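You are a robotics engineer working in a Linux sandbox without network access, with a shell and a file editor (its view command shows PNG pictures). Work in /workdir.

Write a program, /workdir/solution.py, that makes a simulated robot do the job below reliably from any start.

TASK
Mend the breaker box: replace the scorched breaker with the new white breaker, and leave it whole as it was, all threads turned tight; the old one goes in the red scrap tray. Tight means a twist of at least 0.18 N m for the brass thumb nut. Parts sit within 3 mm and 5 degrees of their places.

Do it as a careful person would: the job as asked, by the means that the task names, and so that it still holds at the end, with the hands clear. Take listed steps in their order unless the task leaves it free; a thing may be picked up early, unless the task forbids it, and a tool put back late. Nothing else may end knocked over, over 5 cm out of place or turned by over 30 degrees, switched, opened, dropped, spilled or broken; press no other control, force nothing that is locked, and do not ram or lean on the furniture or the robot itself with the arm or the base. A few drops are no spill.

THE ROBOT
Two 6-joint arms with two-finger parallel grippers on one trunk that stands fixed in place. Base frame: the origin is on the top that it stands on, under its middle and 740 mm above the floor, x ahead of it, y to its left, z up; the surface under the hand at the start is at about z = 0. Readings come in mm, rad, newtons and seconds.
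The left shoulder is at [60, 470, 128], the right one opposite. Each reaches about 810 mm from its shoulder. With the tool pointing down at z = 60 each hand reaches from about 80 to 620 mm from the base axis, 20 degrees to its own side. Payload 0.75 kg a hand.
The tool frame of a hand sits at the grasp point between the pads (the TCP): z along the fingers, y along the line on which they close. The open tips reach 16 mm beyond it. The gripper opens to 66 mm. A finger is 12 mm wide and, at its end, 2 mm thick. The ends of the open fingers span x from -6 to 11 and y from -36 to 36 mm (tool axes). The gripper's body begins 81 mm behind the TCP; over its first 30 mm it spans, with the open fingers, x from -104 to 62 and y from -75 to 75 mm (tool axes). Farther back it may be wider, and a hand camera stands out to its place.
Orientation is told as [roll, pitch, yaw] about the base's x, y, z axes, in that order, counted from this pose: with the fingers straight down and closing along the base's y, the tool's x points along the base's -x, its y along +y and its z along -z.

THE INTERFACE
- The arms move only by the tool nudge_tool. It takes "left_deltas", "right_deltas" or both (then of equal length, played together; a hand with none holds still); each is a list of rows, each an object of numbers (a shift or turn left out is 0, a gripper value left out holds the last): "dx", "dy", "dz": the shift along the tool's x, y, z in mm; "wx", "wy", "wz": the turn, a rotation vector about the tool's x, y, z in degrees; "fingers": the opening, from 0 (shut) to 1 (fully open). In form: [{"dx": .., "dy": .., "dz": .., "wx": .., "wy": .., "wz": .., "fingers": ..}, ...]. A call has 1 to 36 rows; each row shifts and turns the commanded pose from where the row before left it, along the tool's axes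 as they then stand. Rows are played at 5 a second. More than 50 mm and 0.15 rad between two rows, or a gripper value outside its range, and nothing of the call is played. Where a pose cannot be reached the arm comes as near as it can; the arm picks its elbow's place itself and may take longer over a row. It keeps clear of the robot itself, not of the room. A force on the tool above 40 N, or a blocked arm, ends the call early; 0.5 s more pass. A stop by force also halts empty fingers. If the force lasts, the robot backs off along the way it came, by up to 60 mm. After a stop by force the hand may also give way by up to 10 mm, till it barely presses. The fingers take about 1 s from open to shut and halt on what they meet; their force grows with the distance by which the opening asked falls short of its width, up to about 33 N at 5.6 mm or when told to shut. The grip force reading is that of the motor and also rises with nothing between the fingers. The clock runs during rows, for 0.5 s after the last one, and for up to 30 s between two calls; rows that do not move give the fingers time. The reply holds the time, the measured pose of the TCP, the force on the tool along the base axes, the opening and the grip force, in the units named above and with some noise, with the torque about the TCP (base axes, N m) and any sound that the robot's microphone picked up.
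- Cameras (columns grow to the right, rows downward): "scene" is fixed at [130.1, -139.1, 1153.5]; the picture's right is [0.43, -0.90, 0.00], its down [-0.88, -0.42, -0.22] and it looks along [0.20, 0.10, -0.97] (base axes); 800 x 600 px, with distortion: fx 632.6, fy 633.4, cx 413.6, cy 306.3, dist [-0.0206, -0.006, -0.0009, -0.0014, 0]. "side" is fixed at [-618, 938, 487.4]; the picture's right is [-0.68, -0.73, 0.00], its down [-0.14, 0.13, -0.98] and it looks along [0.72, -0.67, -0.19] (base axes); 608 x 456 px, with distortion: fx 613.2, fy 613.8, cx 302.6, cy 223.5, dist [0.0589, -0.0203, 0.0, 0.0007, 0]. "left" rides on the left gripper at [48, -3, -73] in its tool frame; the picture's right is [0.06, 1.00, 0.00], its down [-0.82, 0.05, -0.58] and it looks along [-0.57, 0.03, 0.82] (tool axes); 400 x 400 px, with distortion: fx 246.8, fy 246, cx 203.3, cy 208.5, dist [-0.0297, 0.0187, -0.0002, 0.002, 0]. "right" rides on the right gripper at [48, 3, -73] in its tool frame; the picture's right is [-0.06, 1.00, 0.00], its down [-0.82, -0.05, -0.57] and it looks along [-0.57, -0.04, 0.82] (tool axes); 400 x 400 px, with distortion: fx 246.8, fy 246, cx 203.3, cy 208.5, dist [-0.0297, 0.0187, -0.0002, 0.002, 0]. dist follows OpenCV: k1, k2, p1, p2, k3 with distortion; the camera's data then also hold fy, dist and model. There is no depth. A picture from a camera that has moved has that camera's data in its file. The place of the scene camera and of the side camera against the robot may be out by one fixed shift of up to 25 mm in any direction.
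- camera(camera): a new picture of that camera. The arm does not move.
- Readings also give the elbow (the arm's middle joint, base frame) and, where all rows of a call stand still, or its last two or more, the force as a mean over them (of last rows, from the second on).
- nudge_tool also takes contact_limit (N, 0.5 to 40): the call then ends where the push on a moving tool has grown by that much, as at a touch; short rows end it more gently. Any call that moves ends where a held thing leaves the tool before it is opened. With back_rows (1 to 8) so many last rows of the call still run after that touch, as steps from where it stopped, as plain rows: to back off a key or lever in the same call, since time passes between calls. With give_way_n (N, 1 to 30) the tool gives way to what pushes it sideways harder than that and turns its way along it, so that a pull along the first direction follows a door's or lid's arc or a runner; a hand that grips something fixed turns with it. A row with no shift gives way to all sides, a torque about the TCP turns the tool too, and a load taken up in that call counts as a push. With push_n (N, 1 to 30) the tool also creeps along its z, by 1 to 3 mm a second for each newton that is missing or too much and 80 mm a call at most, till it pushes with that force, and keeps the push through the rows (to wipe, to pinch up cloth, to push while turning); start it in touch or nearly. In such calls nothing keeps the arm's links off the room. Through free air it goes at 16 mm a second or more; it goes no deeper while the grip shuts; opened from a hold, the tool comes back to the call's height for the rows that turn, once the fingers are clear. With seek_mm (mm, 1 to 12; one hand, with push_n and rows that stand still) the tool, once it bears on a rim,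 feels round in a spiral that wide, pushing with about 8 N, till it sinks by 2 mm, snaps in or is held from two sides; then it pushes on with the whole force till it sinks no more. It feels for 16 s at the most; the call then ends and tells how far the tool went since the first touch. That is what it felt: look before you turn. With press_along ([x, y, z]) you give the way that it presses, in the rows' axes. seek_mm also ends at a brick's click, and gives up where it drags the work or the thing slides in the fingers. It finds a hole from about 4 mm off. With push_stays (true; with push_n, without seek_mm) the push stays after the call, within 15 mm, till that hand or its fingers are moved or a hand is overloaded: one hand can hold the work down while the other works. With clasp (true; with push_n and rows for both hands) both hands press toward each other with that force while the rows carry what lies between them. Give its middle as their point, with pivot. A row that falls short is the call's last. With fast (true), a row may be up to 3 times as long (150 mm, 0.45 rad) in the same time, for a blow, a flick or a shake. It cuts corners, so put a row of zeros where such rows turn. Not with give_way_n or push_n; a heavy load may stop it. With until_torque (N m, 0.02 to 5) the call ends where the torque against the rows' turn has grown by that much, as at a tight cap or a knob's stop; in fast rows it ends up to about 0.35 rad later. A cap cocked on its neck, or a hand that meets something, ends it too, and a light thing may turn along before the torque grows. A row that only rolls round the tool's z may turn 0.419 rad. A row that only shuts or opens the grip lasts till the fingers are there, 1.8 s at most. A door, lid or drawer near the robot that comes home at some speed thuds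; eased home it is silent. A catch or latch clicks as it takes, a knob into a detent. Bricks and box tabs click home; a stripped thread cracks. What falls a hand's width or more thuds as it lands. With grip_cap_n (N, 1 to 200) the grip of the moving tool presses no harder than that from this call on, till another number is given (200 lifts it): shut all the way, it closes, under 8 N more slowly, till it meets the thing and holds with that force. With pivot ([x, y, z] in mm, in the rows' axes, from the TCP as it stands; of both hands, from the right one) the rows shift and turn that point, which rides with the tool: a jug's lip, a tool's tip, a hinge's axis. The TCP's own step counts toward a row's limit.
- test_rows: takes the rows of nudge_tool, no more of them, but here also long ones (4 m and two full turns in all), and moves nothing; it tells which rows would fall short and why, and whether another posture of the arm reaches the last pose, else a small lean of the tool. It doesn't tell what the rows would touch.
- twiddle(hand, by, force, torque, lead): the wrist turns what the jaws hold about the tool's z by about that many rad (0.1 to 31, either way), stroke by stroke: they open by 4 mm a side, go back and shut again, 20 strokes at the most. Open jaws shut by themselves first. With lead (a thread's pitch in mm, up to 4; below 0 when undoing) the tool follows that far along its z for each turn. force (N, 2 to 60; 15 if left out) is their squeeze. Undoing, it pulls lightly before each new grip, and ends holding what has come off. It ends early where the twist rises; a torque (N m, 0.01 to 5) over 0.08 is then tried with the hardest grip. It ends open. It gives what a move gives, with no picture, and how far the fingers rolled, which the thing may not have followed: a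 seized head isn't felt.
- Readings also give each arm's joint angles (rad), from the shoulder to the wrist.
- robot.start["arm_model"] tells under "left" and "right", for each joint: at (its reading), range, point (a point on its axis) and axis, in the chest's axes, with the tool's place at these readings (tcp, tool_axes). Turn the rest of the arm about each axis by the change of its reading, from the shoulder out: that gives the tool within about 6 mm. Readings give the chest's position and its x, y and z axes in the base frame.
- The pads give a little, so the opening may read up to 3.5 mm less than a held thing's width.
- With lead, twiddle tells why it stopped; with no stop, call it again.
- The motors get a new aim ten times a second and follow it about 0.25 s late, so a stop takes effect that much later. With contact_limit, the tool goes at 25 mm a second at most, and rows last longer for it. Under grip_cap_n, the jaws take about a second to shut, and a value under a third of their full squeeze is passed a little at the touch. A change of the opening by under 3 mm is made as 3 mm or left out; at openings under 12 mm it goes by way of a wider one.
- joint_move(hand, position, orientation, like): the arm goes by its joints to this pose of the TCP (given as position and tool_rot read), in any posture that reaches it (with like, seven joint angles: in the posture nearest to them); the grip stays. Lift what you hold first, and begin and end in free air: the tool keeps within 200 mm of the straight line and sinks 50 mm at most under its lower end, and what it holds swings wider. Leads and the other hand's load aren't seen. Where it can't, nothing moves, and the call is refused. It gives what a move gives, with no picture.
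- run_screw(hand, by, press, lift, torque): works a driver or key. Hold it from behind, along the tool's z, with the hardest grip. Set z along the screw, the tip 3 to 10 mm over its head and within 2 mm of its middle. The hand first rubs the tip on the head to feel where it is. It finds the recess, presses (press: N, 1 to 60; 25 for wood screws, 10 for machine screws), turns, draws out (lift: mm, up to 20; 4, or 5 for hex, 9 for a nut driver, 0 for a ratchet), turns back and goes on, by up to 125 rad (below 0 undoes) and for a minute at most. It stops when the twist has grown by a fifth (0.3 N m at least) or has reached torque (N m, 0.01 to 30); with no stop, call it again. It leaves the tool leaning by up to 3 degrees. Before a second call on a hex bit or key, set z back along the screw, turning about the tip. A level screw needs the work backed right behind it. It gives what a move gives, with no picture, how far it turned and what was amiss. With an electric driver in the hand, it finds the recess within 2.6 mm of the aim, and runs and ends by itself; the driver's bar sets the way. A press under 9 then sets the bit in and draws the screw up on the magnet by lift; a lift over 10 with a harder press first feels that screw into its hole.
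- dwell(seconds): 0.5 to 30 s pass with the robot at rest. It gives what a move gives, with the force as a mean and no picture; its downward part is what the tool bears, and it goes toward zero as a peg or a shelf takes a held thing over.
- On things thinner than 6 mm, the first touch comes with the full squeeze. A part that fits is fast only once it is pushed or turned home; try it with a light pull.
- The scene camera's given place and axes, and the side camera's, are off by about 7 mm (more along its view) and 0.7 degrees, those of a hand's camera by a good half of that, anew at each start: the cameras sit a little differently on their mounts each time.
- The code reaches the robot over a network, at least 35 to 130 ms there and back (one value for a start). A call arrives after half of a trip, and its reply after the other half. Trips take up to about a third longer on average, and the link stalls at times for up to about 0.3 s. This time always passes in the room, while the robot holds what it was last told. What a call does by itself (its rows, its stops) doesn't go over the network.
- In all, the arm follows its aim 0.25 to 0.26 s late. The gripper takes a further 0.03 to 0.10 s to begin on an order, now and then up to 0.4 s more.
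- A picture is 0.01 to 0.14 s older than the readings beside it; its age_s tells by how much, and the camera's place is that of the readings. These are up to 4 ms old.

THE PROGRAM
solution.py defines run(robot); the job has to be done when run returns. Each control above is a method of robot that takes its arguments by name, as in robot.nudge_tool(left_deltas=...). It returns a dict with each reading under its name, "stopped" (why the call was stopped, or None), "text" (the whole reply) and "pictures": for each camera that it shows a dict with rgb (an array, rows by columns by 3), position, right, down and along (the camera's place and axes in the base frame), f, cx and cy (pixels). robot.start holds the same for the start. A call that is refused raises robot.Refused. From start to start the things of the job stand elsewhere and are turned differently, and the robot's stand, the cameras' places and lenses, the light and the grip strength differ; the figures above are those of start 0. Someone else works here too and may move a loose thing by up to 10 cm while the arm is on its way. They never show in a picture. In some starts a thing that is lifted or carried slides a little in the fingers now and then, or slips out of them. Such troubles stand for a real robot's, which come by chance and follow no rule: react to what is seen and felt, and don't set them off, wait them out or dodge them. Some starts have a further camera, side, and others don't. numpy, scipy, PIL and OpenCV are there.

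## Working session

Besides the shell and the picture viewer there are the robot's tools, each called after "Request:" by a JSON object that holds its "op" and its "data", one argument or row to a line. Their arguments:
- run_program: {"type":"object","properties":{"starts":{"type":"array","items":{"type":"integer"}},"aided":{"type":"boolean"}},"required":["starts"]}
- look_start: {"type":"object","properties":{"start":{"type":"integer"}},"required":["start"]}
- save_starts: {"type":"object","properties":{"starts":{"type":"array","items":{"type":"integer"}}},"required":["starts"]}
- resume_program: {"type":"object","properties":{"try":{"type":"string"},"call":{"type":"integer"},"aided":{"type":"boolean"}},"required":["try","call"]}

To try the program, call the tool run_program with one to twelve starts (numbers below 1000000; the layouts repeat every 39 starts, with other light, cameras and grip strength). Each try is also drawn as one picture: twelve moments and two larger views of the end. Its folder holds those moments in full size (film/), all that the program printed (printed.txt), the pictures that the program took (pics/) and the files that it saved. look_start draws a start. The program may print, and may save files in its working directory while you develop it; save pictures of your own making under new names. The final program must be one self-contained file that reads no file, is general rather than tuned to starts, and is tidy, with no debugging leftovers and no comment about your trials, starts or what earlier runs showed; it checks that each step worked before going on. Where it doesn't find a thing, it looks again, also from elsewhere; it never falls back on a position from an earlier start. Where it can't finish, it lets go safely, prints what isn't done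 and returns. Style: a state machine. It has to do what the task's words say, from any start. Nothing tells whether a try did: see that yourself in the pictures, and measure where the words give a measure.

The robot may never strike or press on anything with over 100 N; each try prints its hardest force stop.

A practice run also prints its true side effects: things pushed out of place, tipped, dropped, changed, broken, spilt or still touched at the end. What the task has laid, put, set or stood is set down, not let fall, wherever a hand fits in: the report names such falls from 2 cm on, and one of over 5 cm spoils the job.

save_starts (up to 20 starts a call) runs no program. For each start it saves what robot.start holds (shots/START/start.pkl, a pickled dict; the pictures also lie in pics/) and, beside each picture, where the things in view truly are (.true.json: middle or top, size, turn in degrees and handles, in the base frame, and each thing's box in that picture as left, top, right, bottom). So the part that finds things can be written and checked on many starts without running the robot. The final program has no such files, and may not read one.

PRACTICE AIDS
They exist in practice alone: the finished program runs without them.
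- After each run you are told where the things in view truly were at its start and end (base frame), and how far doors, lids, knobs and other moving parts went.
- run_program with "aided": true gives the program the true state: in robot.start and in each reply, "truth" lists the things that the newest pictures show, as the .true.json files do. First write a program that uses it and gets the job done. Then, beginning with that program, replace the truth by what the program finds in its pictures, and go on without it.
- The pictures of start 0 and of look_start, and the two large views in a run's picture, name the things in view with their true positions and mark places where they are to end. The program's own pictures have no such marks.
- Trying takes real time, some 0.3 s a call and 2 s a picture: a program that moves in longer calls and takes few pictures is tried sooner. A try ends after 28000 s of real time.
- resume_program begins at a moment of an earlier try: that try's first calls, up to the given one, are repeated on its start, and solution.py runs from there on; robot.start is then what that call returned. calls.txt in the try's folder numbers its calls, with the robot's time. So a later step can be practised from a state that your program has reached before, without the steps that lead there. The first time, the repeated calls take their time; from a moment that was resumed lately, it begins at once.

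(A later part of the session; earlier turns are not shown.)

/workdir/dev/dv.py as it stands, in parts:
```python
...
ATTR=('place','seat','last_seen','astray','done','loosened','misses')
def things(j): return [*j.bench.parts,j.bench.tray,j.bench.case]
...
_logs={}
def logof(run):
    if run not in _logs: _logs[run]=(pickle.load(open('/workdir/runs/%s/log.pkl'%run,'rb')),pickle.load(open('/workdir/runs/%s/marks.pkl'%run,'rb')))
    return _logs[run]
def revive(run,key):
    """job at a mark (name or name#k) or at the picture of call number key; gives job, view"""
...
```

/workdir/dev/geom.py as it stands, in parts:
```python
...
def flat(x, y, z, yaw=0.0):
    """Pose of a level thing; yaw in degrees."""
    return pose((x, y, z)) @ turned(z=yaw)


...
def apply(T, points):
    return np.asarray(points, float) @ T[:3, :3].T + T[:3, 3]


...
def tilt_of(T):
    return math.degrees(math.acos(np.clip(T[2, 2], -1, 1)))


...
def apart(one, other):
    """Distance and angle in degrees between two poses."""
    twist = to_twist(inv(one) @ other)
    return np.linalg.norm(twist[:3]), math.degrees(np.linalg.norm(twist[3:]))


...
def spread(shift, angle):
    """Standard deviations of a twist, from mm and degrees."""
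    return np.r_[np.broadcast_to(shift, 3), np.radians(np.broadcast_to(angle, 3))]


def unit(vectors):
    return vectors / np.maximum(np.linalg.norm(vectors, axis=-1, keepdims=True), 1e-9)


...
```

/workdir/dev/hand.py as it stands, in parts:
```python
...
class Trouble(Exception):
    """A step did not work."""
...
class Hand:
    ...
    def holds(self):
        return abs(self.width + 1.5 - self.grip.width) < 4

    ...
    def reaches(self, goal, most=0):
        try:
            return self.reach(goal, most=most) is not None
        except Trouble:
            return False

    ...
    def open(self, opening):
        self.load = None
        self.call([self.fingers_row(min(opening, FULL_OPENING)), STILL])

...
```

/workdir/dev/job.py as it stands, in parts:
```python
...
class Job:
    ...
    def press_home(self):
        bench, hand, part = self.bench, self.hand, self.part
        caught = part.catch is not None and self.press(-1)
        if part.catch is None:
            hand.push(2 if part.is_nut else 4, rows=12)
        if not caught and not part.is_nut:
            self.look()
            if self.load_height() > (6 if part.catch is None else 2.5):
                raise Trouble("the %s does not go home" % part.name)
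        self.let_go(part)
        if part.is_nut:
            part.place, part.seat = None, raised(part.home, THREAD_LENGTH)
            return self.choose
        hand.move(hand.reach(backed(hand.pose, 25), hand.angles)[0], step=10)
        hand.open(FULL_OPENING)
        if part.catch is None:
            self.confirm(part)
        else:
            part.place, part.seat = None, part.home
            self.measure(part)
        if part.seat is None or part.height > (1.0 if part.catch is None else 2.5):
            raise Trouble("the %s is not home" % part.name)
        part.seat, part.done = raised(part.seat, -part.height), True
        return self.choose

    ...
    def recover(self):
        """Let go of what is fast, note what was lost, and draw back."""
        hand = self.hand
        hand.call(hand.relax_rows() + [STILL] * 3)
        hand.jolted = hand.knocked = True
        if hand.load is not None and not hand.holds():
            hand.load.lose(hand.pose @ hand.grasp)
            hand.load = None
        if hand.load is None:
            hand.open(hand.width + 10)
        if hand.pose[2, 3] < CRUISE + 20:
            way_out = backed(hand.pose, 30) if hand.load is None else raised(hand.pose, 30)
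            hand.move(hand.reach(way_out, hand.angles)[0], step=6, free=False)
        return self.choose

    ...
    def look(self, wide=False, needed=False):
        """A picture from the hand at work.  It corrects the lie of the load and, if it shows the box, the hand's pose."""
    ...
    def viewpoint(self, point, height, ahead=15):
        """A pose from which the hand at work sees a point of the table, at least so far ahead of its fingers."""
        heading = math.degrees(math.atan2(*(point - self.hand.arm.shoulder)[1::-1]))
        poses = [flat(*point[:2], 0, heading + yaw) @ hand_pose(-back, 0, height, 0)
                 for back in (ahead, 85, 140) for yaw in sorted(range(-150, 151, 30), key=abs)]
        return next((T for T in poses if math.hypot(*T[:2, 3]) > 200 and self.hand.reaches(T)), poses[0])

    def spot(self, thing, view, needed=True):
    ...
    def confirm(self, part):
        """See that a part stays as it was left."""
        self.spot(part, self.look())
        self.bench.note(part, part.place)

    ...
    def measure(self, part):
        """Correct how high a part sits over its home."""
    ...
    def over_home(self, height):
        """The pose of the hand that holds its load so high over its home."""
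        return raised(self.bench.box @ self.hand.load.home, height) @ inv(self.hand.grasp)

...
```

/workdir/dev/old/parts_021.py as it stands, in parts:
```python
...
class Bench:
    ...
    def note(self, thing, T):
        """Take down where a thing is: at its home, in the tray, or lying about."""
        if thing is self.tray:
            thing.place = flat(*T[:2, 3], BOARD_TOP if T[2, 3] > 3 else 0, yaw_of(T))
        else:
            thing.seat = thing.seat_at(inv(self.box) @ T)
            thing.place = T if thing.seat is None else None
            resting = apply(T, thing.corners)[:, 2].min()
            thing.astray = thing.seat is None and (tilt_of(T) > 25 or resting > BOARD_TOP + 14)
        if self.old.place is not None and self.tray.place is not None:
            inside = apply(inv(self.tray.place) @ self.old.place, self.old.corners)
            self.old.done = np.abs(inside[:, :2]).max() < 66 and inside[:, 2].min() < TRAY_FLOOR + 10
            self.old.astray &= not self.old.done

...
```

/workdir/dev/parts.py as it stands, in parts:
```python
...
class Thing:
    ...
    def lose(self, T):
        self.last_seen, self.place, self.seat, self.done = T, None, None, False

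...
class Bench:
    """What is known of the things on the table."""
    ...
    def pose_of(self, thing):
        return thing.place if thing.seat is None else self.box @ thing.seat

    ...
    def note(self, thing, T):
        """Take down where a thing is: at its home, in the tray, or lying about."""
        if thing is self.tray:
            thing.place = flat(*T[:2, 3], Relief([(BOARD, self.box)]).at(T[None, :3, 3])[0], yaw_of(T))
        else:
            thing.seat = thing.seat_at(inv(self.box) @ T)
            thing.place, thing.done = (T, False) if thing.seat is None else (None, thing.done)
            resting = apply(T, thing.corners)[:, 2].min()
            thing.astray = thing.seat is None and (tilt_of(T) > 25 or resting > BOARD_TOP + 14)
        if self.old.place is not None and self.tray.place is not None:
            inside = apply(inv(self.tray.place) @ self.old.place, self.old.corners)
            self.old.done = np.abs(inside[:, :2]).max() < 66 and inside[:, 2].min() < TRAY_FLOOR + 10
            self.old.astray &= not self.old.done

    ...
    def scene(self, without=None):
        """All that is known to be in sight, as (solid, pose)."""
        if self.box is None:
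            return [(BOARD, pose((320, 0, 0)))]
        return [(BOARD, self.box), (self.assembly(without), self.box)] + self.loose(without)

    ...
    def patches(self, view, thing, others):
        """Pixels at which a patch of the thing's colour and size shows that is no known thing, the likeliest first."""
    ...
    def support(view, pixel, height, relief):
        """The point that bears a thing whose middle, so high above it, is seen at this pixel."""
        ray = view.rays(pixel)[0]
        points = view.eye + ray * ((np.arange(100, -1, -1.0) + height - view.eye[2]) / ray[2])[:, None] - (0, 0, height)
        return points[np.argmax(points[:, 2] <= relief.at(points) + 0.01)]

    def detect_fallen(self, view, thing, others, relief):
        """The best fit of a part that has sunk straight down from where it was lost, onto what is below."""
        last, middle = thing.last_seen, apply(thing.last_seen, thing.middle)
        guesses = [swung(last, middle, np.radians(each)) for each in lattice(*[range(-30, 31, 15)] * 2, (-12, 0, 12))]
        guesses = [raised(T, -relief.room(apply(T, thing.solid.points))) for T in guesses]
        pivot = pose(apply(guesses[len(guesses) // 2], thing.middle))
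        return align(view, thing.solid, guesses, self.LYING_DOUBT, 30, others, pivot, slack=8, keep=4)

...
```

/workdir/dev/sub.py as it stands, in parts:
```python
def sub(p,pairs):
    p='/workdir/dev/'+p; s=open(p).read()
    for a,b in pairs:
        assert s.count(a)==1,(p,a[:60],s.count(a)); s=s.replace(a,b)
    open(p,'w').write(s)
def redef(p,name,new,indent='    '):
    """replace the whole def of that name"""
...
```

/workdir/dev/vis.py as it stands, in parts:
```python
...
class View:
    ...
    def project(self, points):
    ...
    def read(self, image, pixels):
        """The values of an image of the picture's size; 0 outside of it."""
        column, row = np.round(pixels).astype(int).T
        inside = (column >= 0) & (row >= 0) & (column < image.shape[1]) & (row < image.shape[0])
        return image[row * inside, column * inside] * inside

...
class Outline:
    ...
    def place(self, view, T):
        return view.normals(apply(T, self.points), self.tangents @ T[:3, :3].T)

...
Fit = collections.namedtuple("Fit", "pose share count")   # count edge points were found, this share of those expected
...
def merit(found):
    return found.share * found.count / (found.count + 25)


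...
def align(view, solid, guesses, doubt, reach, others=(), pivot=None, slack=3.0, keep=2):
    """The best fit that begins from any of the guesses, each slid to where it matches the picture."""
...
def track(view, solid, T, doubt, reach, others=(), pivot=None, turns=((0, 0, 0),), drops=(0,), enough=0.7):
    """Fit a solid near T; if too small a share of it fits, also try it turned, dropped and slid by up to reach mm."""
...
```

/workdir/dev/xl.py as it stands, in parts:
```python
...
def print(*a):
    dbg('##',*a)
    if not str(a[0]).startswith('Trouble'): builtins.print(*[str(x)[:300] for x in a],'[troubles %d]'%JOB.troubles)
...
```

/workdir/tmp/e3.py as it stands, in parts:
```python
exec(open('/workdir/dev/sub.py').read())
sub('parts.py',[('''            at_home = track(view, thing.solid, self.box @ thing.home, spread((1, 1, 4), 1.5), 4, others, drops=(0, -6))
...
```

```bash
cd /workdir; cat dev/xl.py dev/bx.sh dev/dv.py dev/sub.py dev/tr.sh dev/sh.sh dev/lg.py; cat tmp/n3.py tmp/n1.py; ls; ls runs 2>/dev/null | tail -20
```

```text
# dev: experiment layer (logging, checkpoints)
import pickle,builtins,base64,time,traceback
_dbg=open('dbg.txt','w')
def dbg(*a,**k): builtins.print(*a,file=_dbg,flush=True)
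def print(*a):
    dbg('##',*a)
    if not str(a[0]).startswith('Trouble'): builtins.print(*[str(x)[:300] for x in a],'[troubles %d]'%JOB.troubles)
np.set_printoptions(precision=1,suppress=True,linewidth=200)
def tw(T): v=to_twist(T); return np.r_[v[:3],np.degrees(v[3:])]
def extra(rep): return {k:v for k,v in rep.items() if v is not None and not k.startswith(('left_','right_','chest','right joints','left joints','text','pictures','truth','hardest','stops so','time_s'))}
class Rec:
    def __init__(s, robot): s._r=robot; s.start=robot.start; s.Refused=robot.Refused; s.log=[dict(name='start',kw={},rep=robot.start)]; s.base=0
    def __getattr__(s, n):
        f=getattr(s._r,n)
        def g(**kw):
            rep=f(**kw); s.log.append(dict(name=n,kw=kw,rep=rep))
            e=extra(rep) if n!='camera' else None
            if e: dbg('   !',s.n,str(e)[:200])
            return rep
        return g
    @property
    def n(s): return s.base+len(s.log)-1
JOB=None
def things(j): return [*j.bench.parts,j.bench.tray,j.bench.case]
def sname(solid):
    if JOB is None: return '?'
    return next((t.name for t in things(JOB) if t.solid is solid),'box')
TRUE={'cover':'grey breaker cover','busbar':'orange busbar','scorched breaker':'scorched breaker','new breaker':'new white breaker','left thumb nut':'brass thumb nut','right thumb nut':'brass thumb nut','scrap tray':'red scrap tray','main switch':'grey main switch','lighting breaker':'cream lighting breaker'}
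def truth(name):
    for l in JOB.robot.log[::-1][:12]:
        t=[x for x in l['rep'].get('truth',[]) if x['name']==TRUE.get(name)]
        if t: return [(x['centre'],x['yaw'],x['tilt']) for x in t]
ATTR=('place','seat','last_seen','astray','done','loosened','misses')
def snapshot(j):
    th={t.name:{k:getattr(t,k) for k in ATTR if hasattr(t,k)} for t in things(j)}
    hs={s:{**{k:v for k,v in H.__dict__.items() if k not in('robot','arm','reply')},'load':H.load and H.load.name,'grip':H.grip and tuple(H.grip)} for s,H in j.hands.items()}
    d={k:v for k,v in j.__dict__.items() if k not in('robot','hands','bench','hand','part')}
    return pickle.dumps((th,hs,d,j.hand.side,j.part and j.part.name))
def restore(j,blob):
    th,hs,d,side,part=pickle.loads(blob); by={t.name:t for t in things(j)}
    for n,a in th.items(): by[n].__dict__.update(a)
    for s,H in j.hands.items():
        H.__dict__.update(hs[s]); H.load=by.get(H.load); H.grip=H.grip and Grip(*H.grip); H.reply=j.robot.start
    j.__dict__.update(d); j.hand=j.hands[side]; j.part=by.get(part)
_track=track
def track(view,solid,T,doubt,reach,others=(),pivot=None,*a,**k):
    t0=time.process_time(); f=_track(view,solid,T,doubt,reach,others,pivot,*a,**k); P=T if pivot is None else pivot
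    if f.count or sname(solid)!='box': dbg('   %d %s %.2f %d'%(JOB.robot.n,sname(solid),f.share,f.count),tw(inv(P)@f.pose@inv(T)@P),'%.1fs'%(time.process_time()-t0))
    return f
_detect=Bench.detect
def _d(self,view,thing,*a):
    t0=time.process_time(); f=_detect(self,view,thing,*a)
    dbg('   %d detect %s %.2f %d'%(JOB.robot.n,thing.name,f.share,f.count),None if f.pose is None else (apply(f.pose,thing.middle),round(yaw_of(f.pose)),round(tilt_of(f.pose))),truth(thing.name) or '','%.1fs'%(time.process_time()-t0)); return f
Bench.detect=_d
_hl=Hand.look
def _l(self):
    v=_hl(self); self.robot.log[-1]['snap']=snapshot(JOB); return v
Hand.look=_l
_settle=Hand.settle
def _s(self,goal,*a,**k):
    n=self.robot.n; _settle(self,goal,*a,**k)
    if self.robot.n-n>5: dbg('   settle',self.robot.n-n,self.miss(goal,a[3] if len(a)>3 else (0,0,0))*[1,1,1,57.3,57.3,57.3])
Hand.settle=_s
_pd=Hand.push
def _p(self,force,*a,**k):
    z=self.pose[:3,3]; _pd(self,force,*a,**k); dbg('   push',force,k or '','d',self.pose[:3,3]-z,'F',self.force,'at',self.load and tw(inv(JOB.bench.box@self.load.home)@self.pose@self.grasp))
Hand.push=_p
_sink=Job.sink
def _k(self):
    n=self.robot.n; o=lambda:tw(inv(self.bench.box@self.hand.load.home)@self.hand.pose@self.hand.grasp); a=o(); ok=_sink(self); dbg('   sink',ok,self.robot.n-n,a,o(),self.hand.force); return ok
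Job.sink=_k
_pg=Job.plan_grip
def _g(self,part):
    t0=time.process_time(); h,g,o=_pg(self,part); dbg('   grip',h.side,'lean',g.lean,g.fitting,'open',o,'tilt %.0f yaw %.0f'%(hand_tilt(self.bench.pose_of(part)@g.pose),hand_yaw(self.bench.pose_of(part)@g.pose)),'%.1fs'%(time.process_time()-t0)); return h,g,o
Job.plan_grip=_g
_ps=Job.plan_spot
def _q(self,part):
    t0=time.process_time(); T=_ps(self,part); dbg('   spot',T[:3,3],'tilt %.0f hand %.0f'%(tilt_of(T),hand_tilt(T@inv(self.hand.grasp))),'%.1fs'%(time.process_time()-t0)); return T
Job.plan_spot=_q
_st=Job.stroke
def _t(self,nut,*a,**k):
    _st(self,nut,*a,**k); dbg('   stroke',a,'wrist %.0f h %.1f tq %.2f w %.1f'%(self.hand.wrist,nut.height,self.hand.twist,self.hand.width))
Job.stroke=_t
_tu=Job.turn_until
def _u(self,*a):
    n=len(self.robot.log); h=self.part.height; ok=_tu(self,*a); dbg('   turn h %.1f'%h,ok,' '.join('%d'%round(100*l['rep'][self.hand.side+'_wrist_torque'][2]) for l in self.robot.log[n:])); return ok
Job.turn_until=_u
_tl=track_lean
def track_lean(view,solid,T,*a):
    t0=time.process_time(); f=_tl(view,solid,T,*a); dbg('   %d busbar %.2f %d'%(JOB.robot.n,f.share,f.count),tw(inv(T)@f.pose),'tilt %.0f'%tilt_of(f.pose),'%.1fs'%(time.process_time()-t0)); return f
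def run(robot):
    global JOB
    robot=Rec(robot); state='choose'
    if RESUME:
        state,robot.base,blob,model=pickle.loads(base64.b64decode(RESUME)); state=THEN or state; robot.start={**model,**robot.start}
    job=JOB=Job(robot); model={k:v for k,v in robot.start.items() if k not in('pictures','truth','text')}
    if RESUME: restore(job,blob)
    marks=[]; state=getattr(job,state)
    try:
        while state:
            nm=state.__name__
            if nm!='choose':
                marks.append((nm+':'+(job.part.name.split()[0] if job.part else ''),robot.n,snapshot(job),model)); dbg('==',marks[-1][0],robot.n,'t',job.hand.reply['time_s'],'shift',job.hand.shift,np.degrees(turn_vector(job.hand.tilt)))
            if nm==STOP: break
            state=job.step(state)
            if nm not in('choose','take') and job.part and truth(job.part.name): dbg('   true',truth(job.part.name))
    except Exception as e:
        print('EXC',[(f.name,f.lineno) for f in traceback.extract_tb(e.__traceback__)][-5:],repr(e))
    finally:
        dbg('cpu',time.process_time()); marks.append(('end',robot.n,snapshot(job),model)); pickle.dump(marks,open('marks.pkl','wb')); pickle.dump(robot.log,open('log.pkl','wb'))
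STOP=None
#!/bin/bash
# dev build:  [X=extra.py] bx.sh [run state[#k] [then]]
cd /workdir; (cat dev/head.py dev/geom.py; echo; echo; cat dev/vis.py; echo; echo; cat dev/hand.py; echo; echo; cat dev/parts.py; echo; echo; cat dev/job.py dev/xl.py; python3 - $1 $2 $3 <<'Q'
import sys,pickle,base64
a=sys.argv[1:]
if a:
    nm,_,k=a[1].partition('#')
    m=[m for m in pickle.load(open('runs/%s/marks.pkl'%a[0],'rb')) if m[0]==nm][int(k or 0)]
    print('RESUME=%r'%base64.b64encode(pickle.dumps((m[0].split(':')[0],)+m[1:]))); print('THEN=%r'%(a[2] if len(a)>2 else None)); print('resume',a[0],'call',m[1],file=sys.stderr)
else: print('RESUME=None')
Q
[ -n "$X" ] && cat $X) > solution.py; python3 -m py_compile solution.py
# dev helpers
import sys,pickle,os,glob,time
for _f in ('head','geom','vis','hand','parts','job'): exec(open(f'/workdir/dev/{_f}.py').read())
np.set_printoptions(precision=1,suppress=True,linewidth=200)
def tw(T): v=to_twist(T); return np.r_[v[:3],np.degrees(v[3:])]
def rd(rep,side): return pose(rep[side+'_position'],Rotation.from_euler('xyz',rep[side+'_tool_rot']).as_matrix()@TOOL_DOWN)
def shots(path):
    log=pickle.load(open(path,'rb')); last=log[0]['rep']; out=[]
    for i,l in enumerate(log[1:],1):
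        if l['name']=='camera':
            side=l['kw']['camera']
            out.append(dict(i=i,side=side,tag=l.get('tag'),pic=l['rep']['pictures'][side],rep=last,truth=l['rep'].get('truth')))
        elif 'left_position' in l['rep']: last=l['rep']
    return out
def handview(s,mount,T=None):
    T=rd(s['rep'],s['side']) if T is None else T; v=View(s['pic'],T@mount); w=s['rep'][s['side']+'_grip_width']
    v.free[v.shadow([apply(T,(FINGER_HULL+(0,w/2,0))*(1,k,1)) for k in(-1,1)])]=0; return v
def draw(view,items,sc=2,rot=True,txt='',others=()):
    im=(255*(view.smooth[...,::-1]/255.)**.7).astype(np.uint8); im=cv2.resize(im,None,fx=sc,fy=sc,interpolation=cv2.INTER_CUBIC)
    for k,(solid,T) in enumerate(items):
        if T is None: continue
        o=Outline(view,solid,T,[x for j,x in enumerate(items) if j!=k and x[1] is not None]+list(others))
        if len(o.points)==0: continue
        px,n,off,w=o.edges(view,T,2); ok=((np.abs(off)<.9)&(w>.1)).any(1)
        for u,g in zip(px,ok): cv2.circle(im,tuple(int(round(((v+.5)*sc-.5)*16)) for v in u),16 if sc>1.3 else 10,(0,255,0) if g else (255,0,255),-1,cv2.LINE_AA,4)
    if rot and im.shape[0]==im.shape[1]: im=cv2.rotate(im,cv2.ROTATE_180)
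    cv2.putText(im,txt,(4,16),0,.5,(0,255,255),1); return im
def mont(ims,cols,out='/workdir/tmp/a.png'):
    h=max(i.shape[0] for i in ims); w=max(i.shape[1] for i in ims)
    ims=[cv2.copyMakeBorder(i,0,h-i.shape[0],0,w-i.shape[1],0) for i in ims]
    while len(ims)%cols: ims.append(np.zeros_like(ims[0]))
    cv2.imwrite(out,np.vstack([np.hstack(ims[i:i+cols]) for i in range(0,len(ims),cols)]))
ATTR=('place','seat','last_seen','astray','done','loosened','misses')
def things(j): return [*j.bench.parts,j.bench.tray,j.bench.case]
class _R: pass
_logs={}
def logof(run):
    if run not in _logs: _logs[run]=(pickle.load(open('/workdir/runs/%s/log.pkl'%run,'rb')),pickle.load(open('/workdir/runs/%s/marks.pkl'%run,'rb')))
    return _logs[run]
def revive(run,key):
    """job at a mark (name or name#k) or at the picture of call number key; gives job, view"""
    log,marks=logof(run); r=_R(); r.start={**marks[0][3],**log[0]['rep']}; j=Job(r); base=marks[0][1]
    if isinstance(key,str): nm,_,k=key.partition('#'); blob=[m for m in marks if m[0]==nm][int(k or 0)][2]
    else: blob=log[key-base]['snap']
    th,hs,d,side,part=pickle.loads(blob); by={t.name:t for t in things(j)}
    for n,a in th.items(): by[n].__dict__.update(a)
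    for s,H in j.hands.items(): H.__dict__.update(hs[s]); H.load=by.get(H.load); H.grip=H.grip and Grip(*H.grip)
    j.__dict__.update(d); j.hand=j.hands[side]; j.part=by.get(part)
    if isinstance(key,str): return j,None
    r.camera=lambda camera: log[key-base]['rep']; return j,j.hand.look()
def overlay(run,key,sc=1.5,fix=True):
    j,v=revive(run,key)
    if fix:
        try: v=j.look(wide=True)
        except Trouble: pass
    return draw(v,j.bench.scene()[1:]+j.hand.carried,sc,txt='%s %d'%(run,key))
def raw(run,key,sc=1.5):
    log,marks=logof(run); p=list(log[key-marks[0][1]]['rep']['pictures'].values())[0]
    return draw(View(p),[],sc,txt='%s %d'%(run,key))
def sub(p,pairs):
    p='/workdir/dev/'+p; s=open(p).read()
    for a,b in pairs:
        assert s.count(a)==1,(p,a[:60],s.count(a)); s=s.replace(a,b)
    open(p,'w').write(s)
def redef(p,name,new,indent='    '):
    """replace the whole def of that name"""
    import re
    p='/workdir/dev/'+p; s=open(p).read()
    m=re.search(r'^%sdef %s\(.*?(?=^(?:%s(?:def |@|# ----)|\S))'%(indent,name,indent),s,re.S|re.M) if indent else re.search(r'^def %s\(.*?(?=^\S|\Z)(?<=\n)'%name,s[:],re.S|re.M)
    assert m,name
    old=m.group(0); tail=old[len(old.rstrip('\n')):]
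    s=s[:m.start()]+(new.strip('\n')+tail if new else '')+s[m.end():]; open(p,'w').write(s)
#!/bin/bash
# troubles of a run
for d in /workdir/runs/$1_*; do echo "$(basename $d): $(awk '/^==/{s=$2" "$3} /^## /{sub(/^## (Trouble: )?/,""); printf "[%s] %s ", s, $0}' $d/dbg.txt | sed 's/the //g' | cut -c1-${2:-600})"; done
#!/bin/bash
# show dbg between call numbers:  sh.sh run from to
awk -v a=$2 -v b=$3 '/^==/{n=$3} n>=a && n<=b' /workdir/runs/$1/dbg.txt | sed -E 's/ shift .*//; s/ [0-9.]+s$//; s/ +/ /g; s/\[ /[/g' | cut -c1-${4:-170}
import pickle,sys,numpy as np
np.set_printoptions(precision=1,suppress=True,linewidth=220)
log=pickle.load(open('/workdir/runs/%s/log.pkl'%sys.argv[1],'rb'))
for i in range(int(sys.argv[2]),min(int(sys.argv[3]),len(log))):
    l=log[i]; r=l['rep']
    if l['name']=='camera': print(i,'cam',l['kw']['camera']); continue
    if l['name']!='nudge_tool': print(i,l['name'],l['kw']); continue
    s='left' if 'left_deltas' in l['kw'] else 'right'; d=l['kw'][s+'_deltas']
    print(i,s[0],len(d),np.array([sum(x.get(k,0) for x in d) for k in('dx','dy','dz','wx','wy','wz')]),[round(x['fingers']*66) for x in d if 'fingers' in x] or '',{k:v for k,v in l['kw'].items() if 'deltas' not in k} or '','->',r[s+'_position'],np.degrees(r[s+'_tool_rot']),'F',r[s+'_contact_force'],'tz',r[s+'_wrist_torque'][2],'w',r[s+'_grip_width'],r['time_s'],r['stopped'] or '',
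      {k:v for k,v in r.items() if not k.startswith(("left joints","right joints","left_","right_",'chest','text','pictures','truth','stop','time','hardest'))} or '')
exec(open('/workdir/dev/dv.py').read())
def crop(v,T,others,txt,sc=8,size=380):
    im=draw(v,[(NUT,T)],sc,rot=False,others=others); c=(v.project(apply(T,[(0,0,8)]))[0]*sc).astype(int)
    im=cv2.getRectSubPix(im,(size,size),tuple(map(float,c))); im=cv2.rotate(im,cv2.ROTATE_180); cv2.putText(im,txt,(4,16),0,.5,(0,255,255),1); return im
if __name__=='__main__':
  ims=[]
  for a in sys.argv[1:]:
    run,i=a.split(':'); j,v=revive('023_start'+run if '_' not in run else run,int(i)); v=j.look(wide=True); f=j.bench.detect(v,j.part)
    ims.append(crop(v,f.pose,j.bench.scene(j.part),'%s %.2f %d tilt %.0f'%(a,f.share,f.count,tilt_of(f.pose)),6))
  mont(ims,4)
import os; os.environ['OMP_NUM_THREADS']='1'; os.environ['OPENBLAS_NUM_THREADS']='1'
exec(open('/workdir/dev/dv.py').read())
import multiprocessing as mp,re
def one(run):
    log,marks=logof(run); out=[]
    for a,b in zip(marks,marks[1:]):
        if not a[0].startswith(('unscrew','screw_down','tighten')): continue
        o=[]
        for i in [i for i in range(a[1],b[1]+1) if 'snap' in log[i]][(0 if a[0][0]=='t' else 1):]:
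            j,v=revive(run,i); nut=j.part
            if nut.seat is None: continue
            t=[x for x in log[i]['rep']['truth'] if 'nut' in x['name']]; t=min(t,key=lambda x:np.linalg.norm(x['centre']-j.bench.pose_of(nut)[:3,3]))
            try:
                v=j.look(needed=True); f=track(v,NUT,j.bench.box@nut.seat,spread((0.5,0.5,3),0.3),5,j.bench.scene(nut),enough=0.6)
                o.append('%.1f/%d(%d)'%((inv(j.bench.box@nut.home)@f.pose)[2,3],t['centre'][2]-81,f.share*10))
            except Trouble: o.append('T')
        out.append(a[0][0]+a[0].split(':')[1][0]+' '+' '.join(o))
    _logs.clear(); return run[9:]+'  '+' | '.join(out)
print('\n'.join(mp.Pool(2).map(one,sys.argv[1:],1)))
__pycache__
dev
pics
runs
shots
solution.py
start0
tmp
022_start19
022_start2
022_start20
022_start21
022_start22
022_start23
022_start38
022_start9
023_start24
023_start25
023_start26
023_start27
023_start28
023_start29
023_start30
023_start31
023_start32
023_start34
023_start36
023_start37
```

```bash
cd /workdir; cat > tmp/e1.py <<'E'
exec(open('/workdir/dev/sub.py').read())
sub('parts.py',[
("""            thing.place, thing.done = (T, False) if thing.seat is None else (None, thing.done)
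""","""            thing.place = T if thing.seat is None else None
            thing.done = thing.seat is not None and thing.catch is not None and self.old.seat is None
"""),
("""        \"\"\"Take down where a thing is: at its home, in the tray, or lying about.\"\"\"""",
 """        \"\"\"Take down where a thing is: in the tray, lying about, or at its home, where a catch needs a press at most.\"\"\""""),
])
redef('parts.py','detect','''
    def detect_at(self, view, thing, pixel, relief):
        """The best fit of a thing whose middle shows near a pixel, lying in any of its ways."""
        fits, others = [], self.scene(thing)
        for lying in thing.lyings:
            point = self.support(view, pixel, apply(lying, thing.middle)[2], relief)
            round_one = thing.is_nut and abs(lying[2, 2]) > 0.9
            guesses = [flat(*point, yaw) @ lying for yaw in range(0, 1 if round_one else thing.period, 12)]
            doubt = self.LYING_DOUBT * ((1, 1, 1, 0.2, 0.2, 1) if round_one else 1)
            fits.append(align(view, thing.solid, guesses, doubt, 10 + 0.42 * thing.size.max(), others, flat(*point), 6, 3))
        return max(fits, key=merit)

    def detect(self, view, thing):
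        """The best fit of a thing anywhere in a view."""
        others, relief, best = self.scene(thing), self.relief(without=thing), Fit(None, 0.0, 0)
        if thing in self.parts and thing.last_seen is not None:
            home = self.box @ thing.home
            at_home = track(view, thing.solid, home, spread((1, 1, 4), 1.5), 4, others, drops=(0, -6))
            if at_home.share > 0.65 and at_home.count > 40 and apart(home, thing.last_seen)[0] < 150:
                return at_home
            best = self.detect_fallen(view, thing, others, relief)
        for pixel in self.patches(view, thing, others)[:3]:
            if merit(best) < 0.6 or thing.is_nut:
                best = max(best, self.detect_at(view, thing, pixel, relief), key=merit)
        return best
''')
sub('job.py',[
("""        if part.catch is None:
            self.confirm(part)
        else:
            part.place, part.seat = None, part.home
            self.measure(part)
        if part.seat is None or part.height > (1.0 if part.catch is None else 2.5):
            raise Trouble("the %s is not home" % part.name)
""","""        if part.catch is None:
            self.confirm(part)
        else:
            part.place, part.seat = None, part.home
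            self.measure(part)
            if part.height > 2.5:
                part.lose(bench.pose_of(part))
        if part.seat is None or part.catch is None and part.height > 1.0:
            raise Trouble("the %s is not home" % part.name)
"""),
("""        if hand.load is not None and not hand.holds():
            hand.load.lose""","""        if hand.load is not None and (not hand.holds() or apart(hand.pose, self.over_home(0))[0] < 2.5):
            hand.load.lose"""),
("""        return next((T for T in poses if math.hypot(*T[:2, 3]) > 200 and self.hand.reaches(T)), poses[0])
""","""        poses = [T for T in poses if math.hypot(*T[:2, 3]) > 200]
        return next((T for lean in (0, 20) for T in poses if self.hand.reaches(T, lean)), self.hand.pose)
"""),
])
E
python3 tmp/e1.py; grep -n "def detect" -A14 dev/parts.py | sed -n 1,70p; grep -l "detect left thumb nut\|detect right thumb nut" runs/02*/dbg.txt; grep -h "detect .* thumb nut" runs/02[23]*/dbg.txt | sed -E 's/array//g; s/ +/ /g' | cut -c1-200 | awk 'NR%3==1' | head -40
```

```text
292:    def detect_fallen(self, view, thing, others, relief):
293-        """The best fit of a part that has sunk straight down from where it was lost, onto what is below."""
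294-        last, middle = thing.last_seen, apply(thing.last_seen, thing.middle)
295-        guesses = [swung(last, middle, np.radians(each)) for each in lattice(*[range(-30, 31, 15)] * 2, (-12, 0, 12))]
296-        guesses = [raised(T, -relief.room(apply(T, thing.solid.points))) for T in guesses]
297-        pivot = pose(apply(guesses[len(guesses) // 2], thing.middle))
298-        return align(view, thing.solid, guesses, self.LYING_DOUBT, 30, others, pivot, slack=8, keep=4)
299-
300:    def detect(self, view, thing):
301-        """The best fit of a thing anywhere in a view, lying in any of its ways."""
302-        others, relief = self.scene(thing), self.relief(without=thing)
303-        best, reach = Fit(None, 0.0, 0), 10 + 0.42 * thing.size.max()
304-        if thing in self.parts and thing.last_seen is not None:
305-            home = self.box @ thing.home
306-            at_home = track(view, thing.solid, home, spread((1, 1, 4), 1.5), 4, others, drops=(0, -6))
307-            if at_home.share > 0.65 and at_home.count > 40 and apart(home, thing.last_seen)[0] < 150:
308-                return at_home
309-            best = self.detect_fallen(view, thing, others, relief)
310-        for pixel in self.patches(view, thing, others)[:3]:
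311-            if merit(best) > 0.6:
312-                break
313-            for lying in thing.lyings:
314-                point = self.support(view, pixel, apply(lying, thing.middle)[2], relief)
runs/021_start10/dbg.txt
runs/021_start15/dbg.txt
runs/021_start33/dbg.txt
runs/022_start17/dbg.txt
runs/022_start21/dbg.txt
runs/022_start22/dbg.txt
runs/023_start36/dbg.txt
runs/023_start37/dbg.txt
 548 detect right thumb nut 0.60 54 (([ 321.2, -204.5, 22.4]), -161, 89) [([323.0, 106.0, 20.0], -42.0, 0), ([318.0, -199.0, 22.0], 37.0, 44)] 4.6s
 559 detect right thumb nut 0.65 49 (([ 320.8, -205.5, 21.9]), 0, 12) [([323.0, 106.0, 20.0], -42.0, 0), ([318.0, -199.0, 22.0], 37.0, 44)] 4.1s
 568 detect right thumb nut 0.53 41 (([ 321.2, -205.5, 21.1]), 0, 8) [([323.0, 106.0, 20.0], -42.0, 0), ([318.0, -199.0, 22.0], 37.0, 44)] 3.5s
 578 detect right thumb nut 0.00 0 (([ 310.9, -207.1, 23.7]), -10, 41) [([323.0, 106.0, 20.0], -42.0, 0), ([318.0, -199.0, 22.0], 37.0, 44)] 0.6s
 589 detect right thumb nut 0.32 26 (([322.2, 102.6, 33.4]), 0, 1) [([323.0, 106.0, 20.0], -42.0, 0), ([318.0, -199.0, 22.0], 37.0, 44)] 3.5s
 601 detect right thumb nut 0.62 50 (([ 316.7, -205.3, 23.6]), -13, 86) [([323.0, 106.0, 20.0], -42.0, 0), ([318.0, -199.0, 22.0], 37.0, 44)] 4.0s
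 612 detect right thumb nut 0.00 0 (([ 310.9, -207.1, 23.7]), -10, 41) [([323.0, 106.0, 20.0], -42.0, 0), ([318.0, -199.0, 22.0], 37.0, 44)] 0.9s
 621 detect right thumb nut 0.52 42 (([ 319.3, -206.5, 23.1]), -8, 42) [([323.0, 106.0, 20.0], -42.0, 0), ([318.0, -199.0, 22.0], 37.0, 44)] 3.6s
 632 detect right thumb nut 0.27 21 (([ 340.9, -278.7, 73.4]), -79, 90) [([323.0, 106.0, 20.0], -42.0, 0), ([318.0, -199.0, 22.0], 37.0, 44)] 2.0s
 642 detect right thumb nut 0.32 31 (([532.1, 221.2, 51.8]), -147, 88) [([323.0, 106.0, 20.0], -42.0, 0), ([318.0, -199.0, 22.0], 37.0, 44)] 3.1s
 656 detect right thumb nut 0.68 50 (([ 321. , -205.3, 20.6]), 0, 11) [([323.0, 106.0, 20.0], -42.0, 0), ([318.0, -199.0, 22.0], 37.0, 44)] 5.3s
 665 detect right thumb nut 0.65 49 (([ 321.1, -205.3, 20.7]), 0, 12) [([323.0, 106.0, 20.0], -42.0, 0), ([318.0, -199.0, 22.0], 37.0, 44)] 5.0s
 675 detect right thumb nut 0.00 0 (([ 310.9, -207.1, 23.7]), -10, 41) [([323.0, 106.0, 20.0], -42.0, 0), ([318.0, -199.0, 22.0], 37.0, 44)] 0.9s
 686 detect right thumb nut 0.27 22 (([322.2, 102.4, 34. ]), 0, 0) [([323.0, 106.0, 20.0], -42.0, 0), ([318.0, -199.0, 22.0], 37.0, 44)] 4.3s
 700 detect right thumb nut 0.61 46 (([ 321., -206., 23.]), 0, 6) [([323.0, 106.0, 20.0], -42.0, 0), ([318.0, -199.0, 22.0], 37.0, 44)] 4.4s
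 709 detect right thumb nut 0.47 38 (([ 320.3, -204.2, 26.7]), 6, 41) [([323.0, 106.0, 20.0], -42.0, 0), ([318.0, -199.0, 22.0], 37.0, 44)] 5.3s
 720 detect right thumb nut 0.28 11 (([ 345.5, -299.3, 71.8]), 0, 91) [([323.0, 106.0, 20.0], -42.0, 0), ([318.0, -199.0, 22.0], 37.0, 44)] 4.7s
 730 detect right thumb nut 0.00 0 (([ 310.9, -207.1, 23.7]), -10, 41) [([323.0, 106.0, 20.0], -42.0, 0), ([318.0, -199.0, 22.0], 37.0, 44)] 0.8s
 744 detect right thumb nut 0.60 46 (([ 321.2, -205.2, 23.5]), 78, 175) [([323.0, 106.0, 20.0], -42.0, 0), ([318.0, -199.0, 22.0], 37.0, 44)] 4.2s
 753 detect right thumb nut 0.60 46 (([ 321.3, -205.4, 21.4]), 0, 8) [([323.0, 106.0, 20.0], -42.0, 0), ([318.0, -199.0, 22.0], 37.0, 44)] 5.0s
 763 detect right thumb nut 0.00 0 (([ 310.9, -207.1, 23.7]), -10, 41) [([323.0, 106.0, 20.0], -42.0, 0), ([318.0, -199.0, 22.0], 37.0, 44)] 0.8s
 774 detect right thumb nut 0.31 25 (([322.4, 102.2, 33.2]), 0, 1) [([323.0, 106.0, 20.0], -42.0, 0), ([318.0, -199.0, 22.0], 37.0, 44)] 3.9s
 786 detect right thumb nut 0.62 47 (([ 321.1, -205.2, 20.2]), 0, 10) [([323.0, 106.0, 20.0], -42.0, 0), ([318.0, -199.0, 22.0], 37.0, 44)] 4.6s
 797 detect right thumb nut 0.64 65 (([ 319. , -204.4, 19.7]), -19, 45) [([323.0, 106.0, 20.0], -42.0, 0), ([318.0, -199.0, 22.0], 37.0, 44)] 4.6s
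 813 detect right thumb nut 0.77 65 (([ 319.6, -205.1, 18.2]), -7, 45) [([323.0, 106.0, 20.0], -42.0, 0), ([318.0, -199.0, 22.0], 37.0, 44)] 4.9s
 826 detect right thumb nut 0.79 73 (([ 318.9, -205.4, 20.7]), -52, 46) [([323.0, 106.0, 20.0], -42.0, 0), ([318.0, -199.0, 22.0], 37.0, 44)] 5.5s
 837 detect right thumb nut 0.78 68 (([ 319.5, -205.2, 18.9]), -35, 45) [([323.0, 106.0, 20.0], -42.0, 0), ([318.0, -199.0, 22.0], 37.0, 44)] 5.2s
 850 detect right thumb nut 0.78 65 (([ 319.3, -205.3, 18.8]), -74, 45) [([323.0, 106.0, 20.0], -42.0, 0), ([318.0, -199.0, 22.0], 37.0, 44)] 4.5s
 861 detect right thumb nut 0.75 64 (([ 319.6, -205.1, 18.7]), -89, 45) [([323.0, 106.0, 20.0], -42.0, 0), ([318.0, -199.0, 22.0], 37.0, 44)] 4.2s
 874 detect right thumb nut 0.82 68 (([ 319.5, -205.2, 17.9]), -124, 45) [([323.0, 106.0, 20.0], -42.0, 0), ([318.0, -199.0, 22.0], 37.0, 44)] 3.1s
 885 detect right thumb nut 0.78 69 (([ 319.3, -205.3, 19.4]), -118, 45) [([323.0, 106.0, 20.0], -42.0, 0), ([318.0, -199.0, 22.0], 37.0, 44)] 3.0s
 898 detect right thumb nut 0.80 66 (([ 319.3, -205.1, 18.7]), -153, 45) [([323.0, 106.0, 20.0], -42.0, 0), ([318.0, -199.0, 22.0], 37.0, 44)] 4.5s
 909 detect right thumb nut 0.76 68 (([ 319.5, -205.3, 19. ]), -177, 45) [([323.0, 106.0, 20.0], -42.0, 0), ([318.0, -199.0, 22.0], 37.0, 44)] 3.9s
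 922 detect right thumb nut 0.77 65 (([ 318.9, -205.4, 19.8]), 165, 45) [([323.0, 106.0, 20.0], -42.0, 0), ([318.0, -199.0, 22.0], 37.0, 44)] 4.6s
 933 detect right thumb nut 0.76 68 (([ 319.7, -205. , 18.1]), -177, 45) [([323.0, 106.0, 20.0], -42.0, 0), ([318.0, -199.0, 22.0], 37.0, 44)] 4.0s
 873 detect left thumb nut 0.65 45 (([320.7, 102.2, 24.5]), 15, 15) [([323.0, 110.0, 22.0], 27.0, 44), ([317.0, -126.0, 81.0], 26.0, 0)] 4.8s
 884 detect left thumb nut 0.77 64 (([319.4, 101.9, 20.7]), 26, 45) [([323.0, 110.0, 22.0], 27.0, 44), ([317.0, -126.0, 81.0], 26.0, 0)] 4.0s
 285 detect right thumb nut 0.90 55 (([ 373.9, -221.9, 18.3]), -93, 177) [([320.0, 118.0, 20.0], 27.0, 0), ([375.0, -216.0, 20.0], 155.0, 180)] 2.8s
 331 detect right thumb nut 0.93 13 (([ 288.3, -331.2, 24.9]), -131, 87) [([320.0, 118.0, 20.0], 27.0, 0), ([286.0, -327.0, 24.0], 148.0, 90)] 3.8s
 347 detect right thumb nut 0.65 31 (([ 292.3, -334.5, 24.9]), -120, 86) [([320.0, 118.0, 20.0], 27.0, 0), ([286.0, -327.0, 24.0], 148.0, 90)] 3.9sTraceback (most recent call last):
  File "/workdir/tmp/e1.py", line 10, in <module>
    redef('parts.py','detect','''
    ~~~~~^^^^^^^^^^^^^^^^^^^^^^^^
        def detect_at(self, view, thing, pixel, relief):
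        ^^^^^^^^^^^^^^^^^^^^^^^^^^^^^^^^^^^^^^^^^^^^^^^^
    ...<22 lines>...
            return best
            ^^^^^^^^^^^
    ''')
    ^^^^
  File "<string>", line 11, in redef
AssertionError: detect
```

```bash
cd /workdir; python3 - <<'E'
s=open('dev/sub.py').read()
s=s.replace(r"(?=^(?:%s(?:def |@|# ----)|\S))'%(indent,name,indent)",r"(?=^(?:%s(?:def |@|# ----)|\S)|\Z)'%(indent,name,indent)")
open('dev/sub.py','w').write(s)
s=open('tmp/e1.py').read()
i=s.index("sub('parts.py'"); j=s.index("redef('parts.py'")
open('tmp/e1.py','w').write(s[:i]+s[j:])
E
python3 tmp/e1.py; tail -28 dev/parts.py | head -5; ls runs | tr '\n' ' '
cat > tmp/n4.py <<'E'
import os; os.environ['OMP_NUM_THREADS']='1'; os.environ['OPENBLAS_NUM_THREADS']='1'
exec(open('/workdir/dev/dv.py').read())
import multiprocessing as mp
# collect pictures with a loose nut
def one(run):
    log,marks=logof(run); out=[]; base=marks[0][1]
    for a,b in zip(marks,marks[1:]):
        if not (a[0].startswith(('take','search','park')) and a[0].split(':')[1] in('left','right')): continue
        for i in [i for i in range(a[1]+1,b[1]+1) if 'snap' in log[i-base]]:
            try: j,v=revive(run,i)
            except Exception as e: continue
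            nut=j.part
            if nut.seat is not None or j.hand.load is not None: continue
            t=[x for x in log[i-base]['rep']['truth'] if 'nut' in x['name'] and x['centre'][2]<60]
            other=[n for n in j.bench.nuts if n is not nut][0]
            t=[x for x in t if other.place is None or np.linalg.norm(x['centre']-other.place[:3,3])>30]
            if not t: continue
            try: v=j.look(wide=True)
            except Exception: continue
            c=np.array(t[0]['centre']); px=v.project([c])
            if not v.read(v.free,px)[0]: continue
            out.append((run,i,a[0],c,t[0]['tilt'],v,snap(j)))
    _logs.clear(); return out
def snap(j): return ({t.name:{k:getattr(t,k) for k in ATTR if hasattr(t,k)} for t in things(j)},j.part.name)
R=sum(mp.Pool(2).map(one,sys.argv[1:],1),[]); pickle.dump(R,open('/workdir/tmp/nuts.pkl','wb'))
import collections; print(collections.Counter((r[2].split(':')[0],round(r[4])) for r in R))
E
time python3 tmp/n4.py 021_start10 021_start15 021_start33 022_start17 022_start21 022_start22 023_start36 023_start37 023_start24 023_start27 023_start28 023_start30
```

```text
        return align(view, thing.solid, guesses, self.LYING_DOUBT, 30, others, pivot, slack=8, keep=4)

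    def detect_at(self, view, thing, pixel, relief):
        """The best fit of a thing whose middle shows near a pixel, lying in any of its ways."""
        fits, others = [], self.scene(thing)
003_start0 004_start1 004_start2 004_start5 005_start2 006_start2 006_start3 006_start7 007_start2 008_start2 009_start2 010_start2 011_start2 012_start2 013_start2 014_start1 014_start5 014_start7 015_start7 016_start7 017_start7 018_start0 018_start2 018_start7 019_start0 019_start1 019_start3 019_start4 019_start5 019_start7 020_start1 021_start10 021_start11 021_start12 021_start13 021_start14 021_start15 021_start16 021_start33 021_start35 021_start38 021_start8 021_start9 022_start11 022_start12 022_start17 022_start18 022_start19 022_start2 022_start20 022_start21 022_start22 022_start23 022_start38 022_start9 023_start24 023_start25 023_start26 023_start27 023_start28 023_start29 023_start30 023_start31 023_start32 023_start34 023_start36 023_start37 Counter({('take', 0): 76, ('search', 44): 76, ('park', 0): 26, ('search', 90): 18, ('search', 0): 9, ('take', 180): 9, ('take', 90): 9, ('take', 44): 4, ('park', 180): 2, ('search', 180): 2, ('park', 90): 2, ('take', 1): 1})
real	1m4.976s
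user	2m1.148s
sys	0m3.738s
```

```bash
cd /workdir; cat > tmp/n5.py <<'E'
import os; os.environ['OMP_NUM_THREADS']='1'; os.environ['OPENBLAS_NUM_THREADS']='1'
exec(open('/workdir/dev/dv.py').read())
import multiprocessing as mp
R=pickle.load(open('/workdir/tmp/nuts.pkl','rb'))
def bench_of(r):
    b=Bench(); by={t.name:t for t in [*b.parts,b.tray,b.case]}
    for n,a in r[6][0].items(): by[n].__dict__.update(a)
    return b,by[r[6][1]]
def one(k):
    r=R[k]; run,i,st,c,tilt,v,_=r; b,nut=bench_of(r); rel=b.relief(without=nut); px=v.project([c+(-2,-4,0)])[0]; out=[]; ly=list(nut.lyings); t0=time.process_time()
    for l in ly:
        nut.lyings=[l]; out.append(b.detect_at(v,nut,px,rel))
    d=c-v.eye; return k,np.linalg.norm(d),math.degrees(math.acos(-unit(d)[2])),out,time.process_time()-t0
if __name__=='__main__':
    idx=[k for k,r in enumerate(R) if not(r[4]==44 and r[2][0]=='s' and k%4) and not (r[4]<2 and r[2][0] in'tp' and k%2)]
    res=mp.Pool(2).map(one,idx,1); pickle.dump([(k,d,a,[tuple(f) for f in o]) for k,d,a,o,t in res],open('/workdir/tmp/nuts_res.pkl','wb'))
    for k,d,a,o,t in sorted(res,key=lambda x:(R[x[0]][4],x[1])):
        r=R[k]; m=[merit(f) for f in o]; want=int(np.argmin([abs(r[4]-x) for x in(0,44,90,180)])); got=int(np.argmax(m))
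        if got!=want or m[want]-max(m[:want]+m[want+1:])<0.06 or len(sys.argv)>1: print('%3d %s:%d %s true %3d d%3.0f a%2.0f'%(k,r[0][2:].replace('_start','s'),r[1],r[2][0],r[4],d,a),' '.join('%.2f/%.2f(%d)'%(merit(f),f.share,tilt_of(f.pose)) for f in o),'WRONG' if got!=want else '')
    print(len(res),np.mean([x[-1] for x in res]))
E
time python3 tmp/n5.py
```

```text
 10 1s10:709 t true   0 d 98 a22 0.01/0.06(0) 0.01/0.07(43) 0.01/0.05(88) 0.04/0.12(179) WRONG
172 3s37:682 t true   0 d127 a 4 0.69/0.94(0) 0.42/0.58(41) 0.18/0.35(88) 0.74/1.00(178) WRONG
118 2s22:636 t true   0 d155 a18 0.46/0.65(0) 0.43/0.59(35) 0.11/0.24(90) 0.22/0.37(179) 
179 3s37:724 s true   0 d198 a17 0.62/0.81(0) 0.57/0.77(32) 0.36/0.52(85) 0.32/0.46(179) 
176 3s37:710 s true   0 d198 a17 0.60/0.79(0) 0.54/0.74(35) 0.26/0.43(87) 0.31/0.45(179) 
112 2s21:684 s true   0 d203 a18 0.62/0.83(0) 0.57/0.77(34) 0.43/0.59(86) 0.33/0.47(179) 
178 3s37:721 s true   0 d227 a15 0.60/0.81(0) 0.57/0.77(31) 0.33/0.52(87) 0.36/0.51(179) 
149 3s36:317 p true  90 d111 a67 0.31/0.45(0) 0.41/0.57(49) 0.31/0.47(90) 0.25/0.36(179) WRONG
183 3s37:754 p true  90 d123 a76 0.00/0.00(0) 0.00/0.00(43) 0.00/0.00(89) 0.00/0.00(180) WRONG
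184 3s37:759 t true  90 d147 a17 0.16/0.31(0) 0.43/0.59(45) 0.49/0.61(89) 0.14/0.26(179) 
151 3s36:368 s true  90 d542 a68 0.00/0.00(0) 0.01/0.05(44) 0.05/0.15(91) 0.00/0.00(180) 
158 3s36:762 s true  90 d543 a67 0.02/0.12(0) 0.12/0.30(46) 0.04/0.14(91) 0.00/0.00(180) WRONG
160 3s36:840 s true  90 d543 a68 0.00/0.00(0) 0.01/0.08(44) 0.05/0.14(91) 0.00/0.00(180) 
152 3s36:412 s true  90 d544 a68 0.00/0.00(0) 0.02/0.10(44) 0.05/0.14(92) 0.00/0.00(180) 
157 3s36:701 s true  90 d544 a68 0.06/0.26(0) 0.01/0.08(44) 0.06/0.17(92) 0.00/0.00(180) 
153 3s36:456 s true  90 d545 a68 0.00/0.00(0) 0.01/0.06(45) 0.03/0.12(91) 0.00/0.00(180) 
156 3s36:638 s true  90 d546 a68 0.00/0.00(0) 0.10/0.28(46) 0.06/0.15(92) 0.00/0.00(180) WRONG
154 3s36:503 s true  90 d546 a68 0.00/0.05(0) 0.01/0.05(45) 0.06/0.17(92) 0.00/0.00(180) 
161 3s36:903 s true  90 d546 a67 0.14/0.43(0) 0.07/0.21(44) 0.05/0.14(91) 0.00/0.00(180) WRONG
155 3s36:550 s true  90 d548 a67 0.05/0.17(0) 0.13/0.32(45) 0.04/0.14(90) 0.00/0.00(180) WRONG
139 3s36:242 t true 180 d 86 a 4 0.50/0.74(0) 0.20/0.33(40) 0.18/0.36(86) 0.51/0.75(179) 
148 3s36:297 t true 180 d 86 a 5 0.50/0.74(0) 0.22/0.37(38) 0.21/0.40(90) 0.54/0.78(179) 
124 2.4430455709435486
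real	2m41.783s
user	5m15.144s
sys	0m1.447s
```

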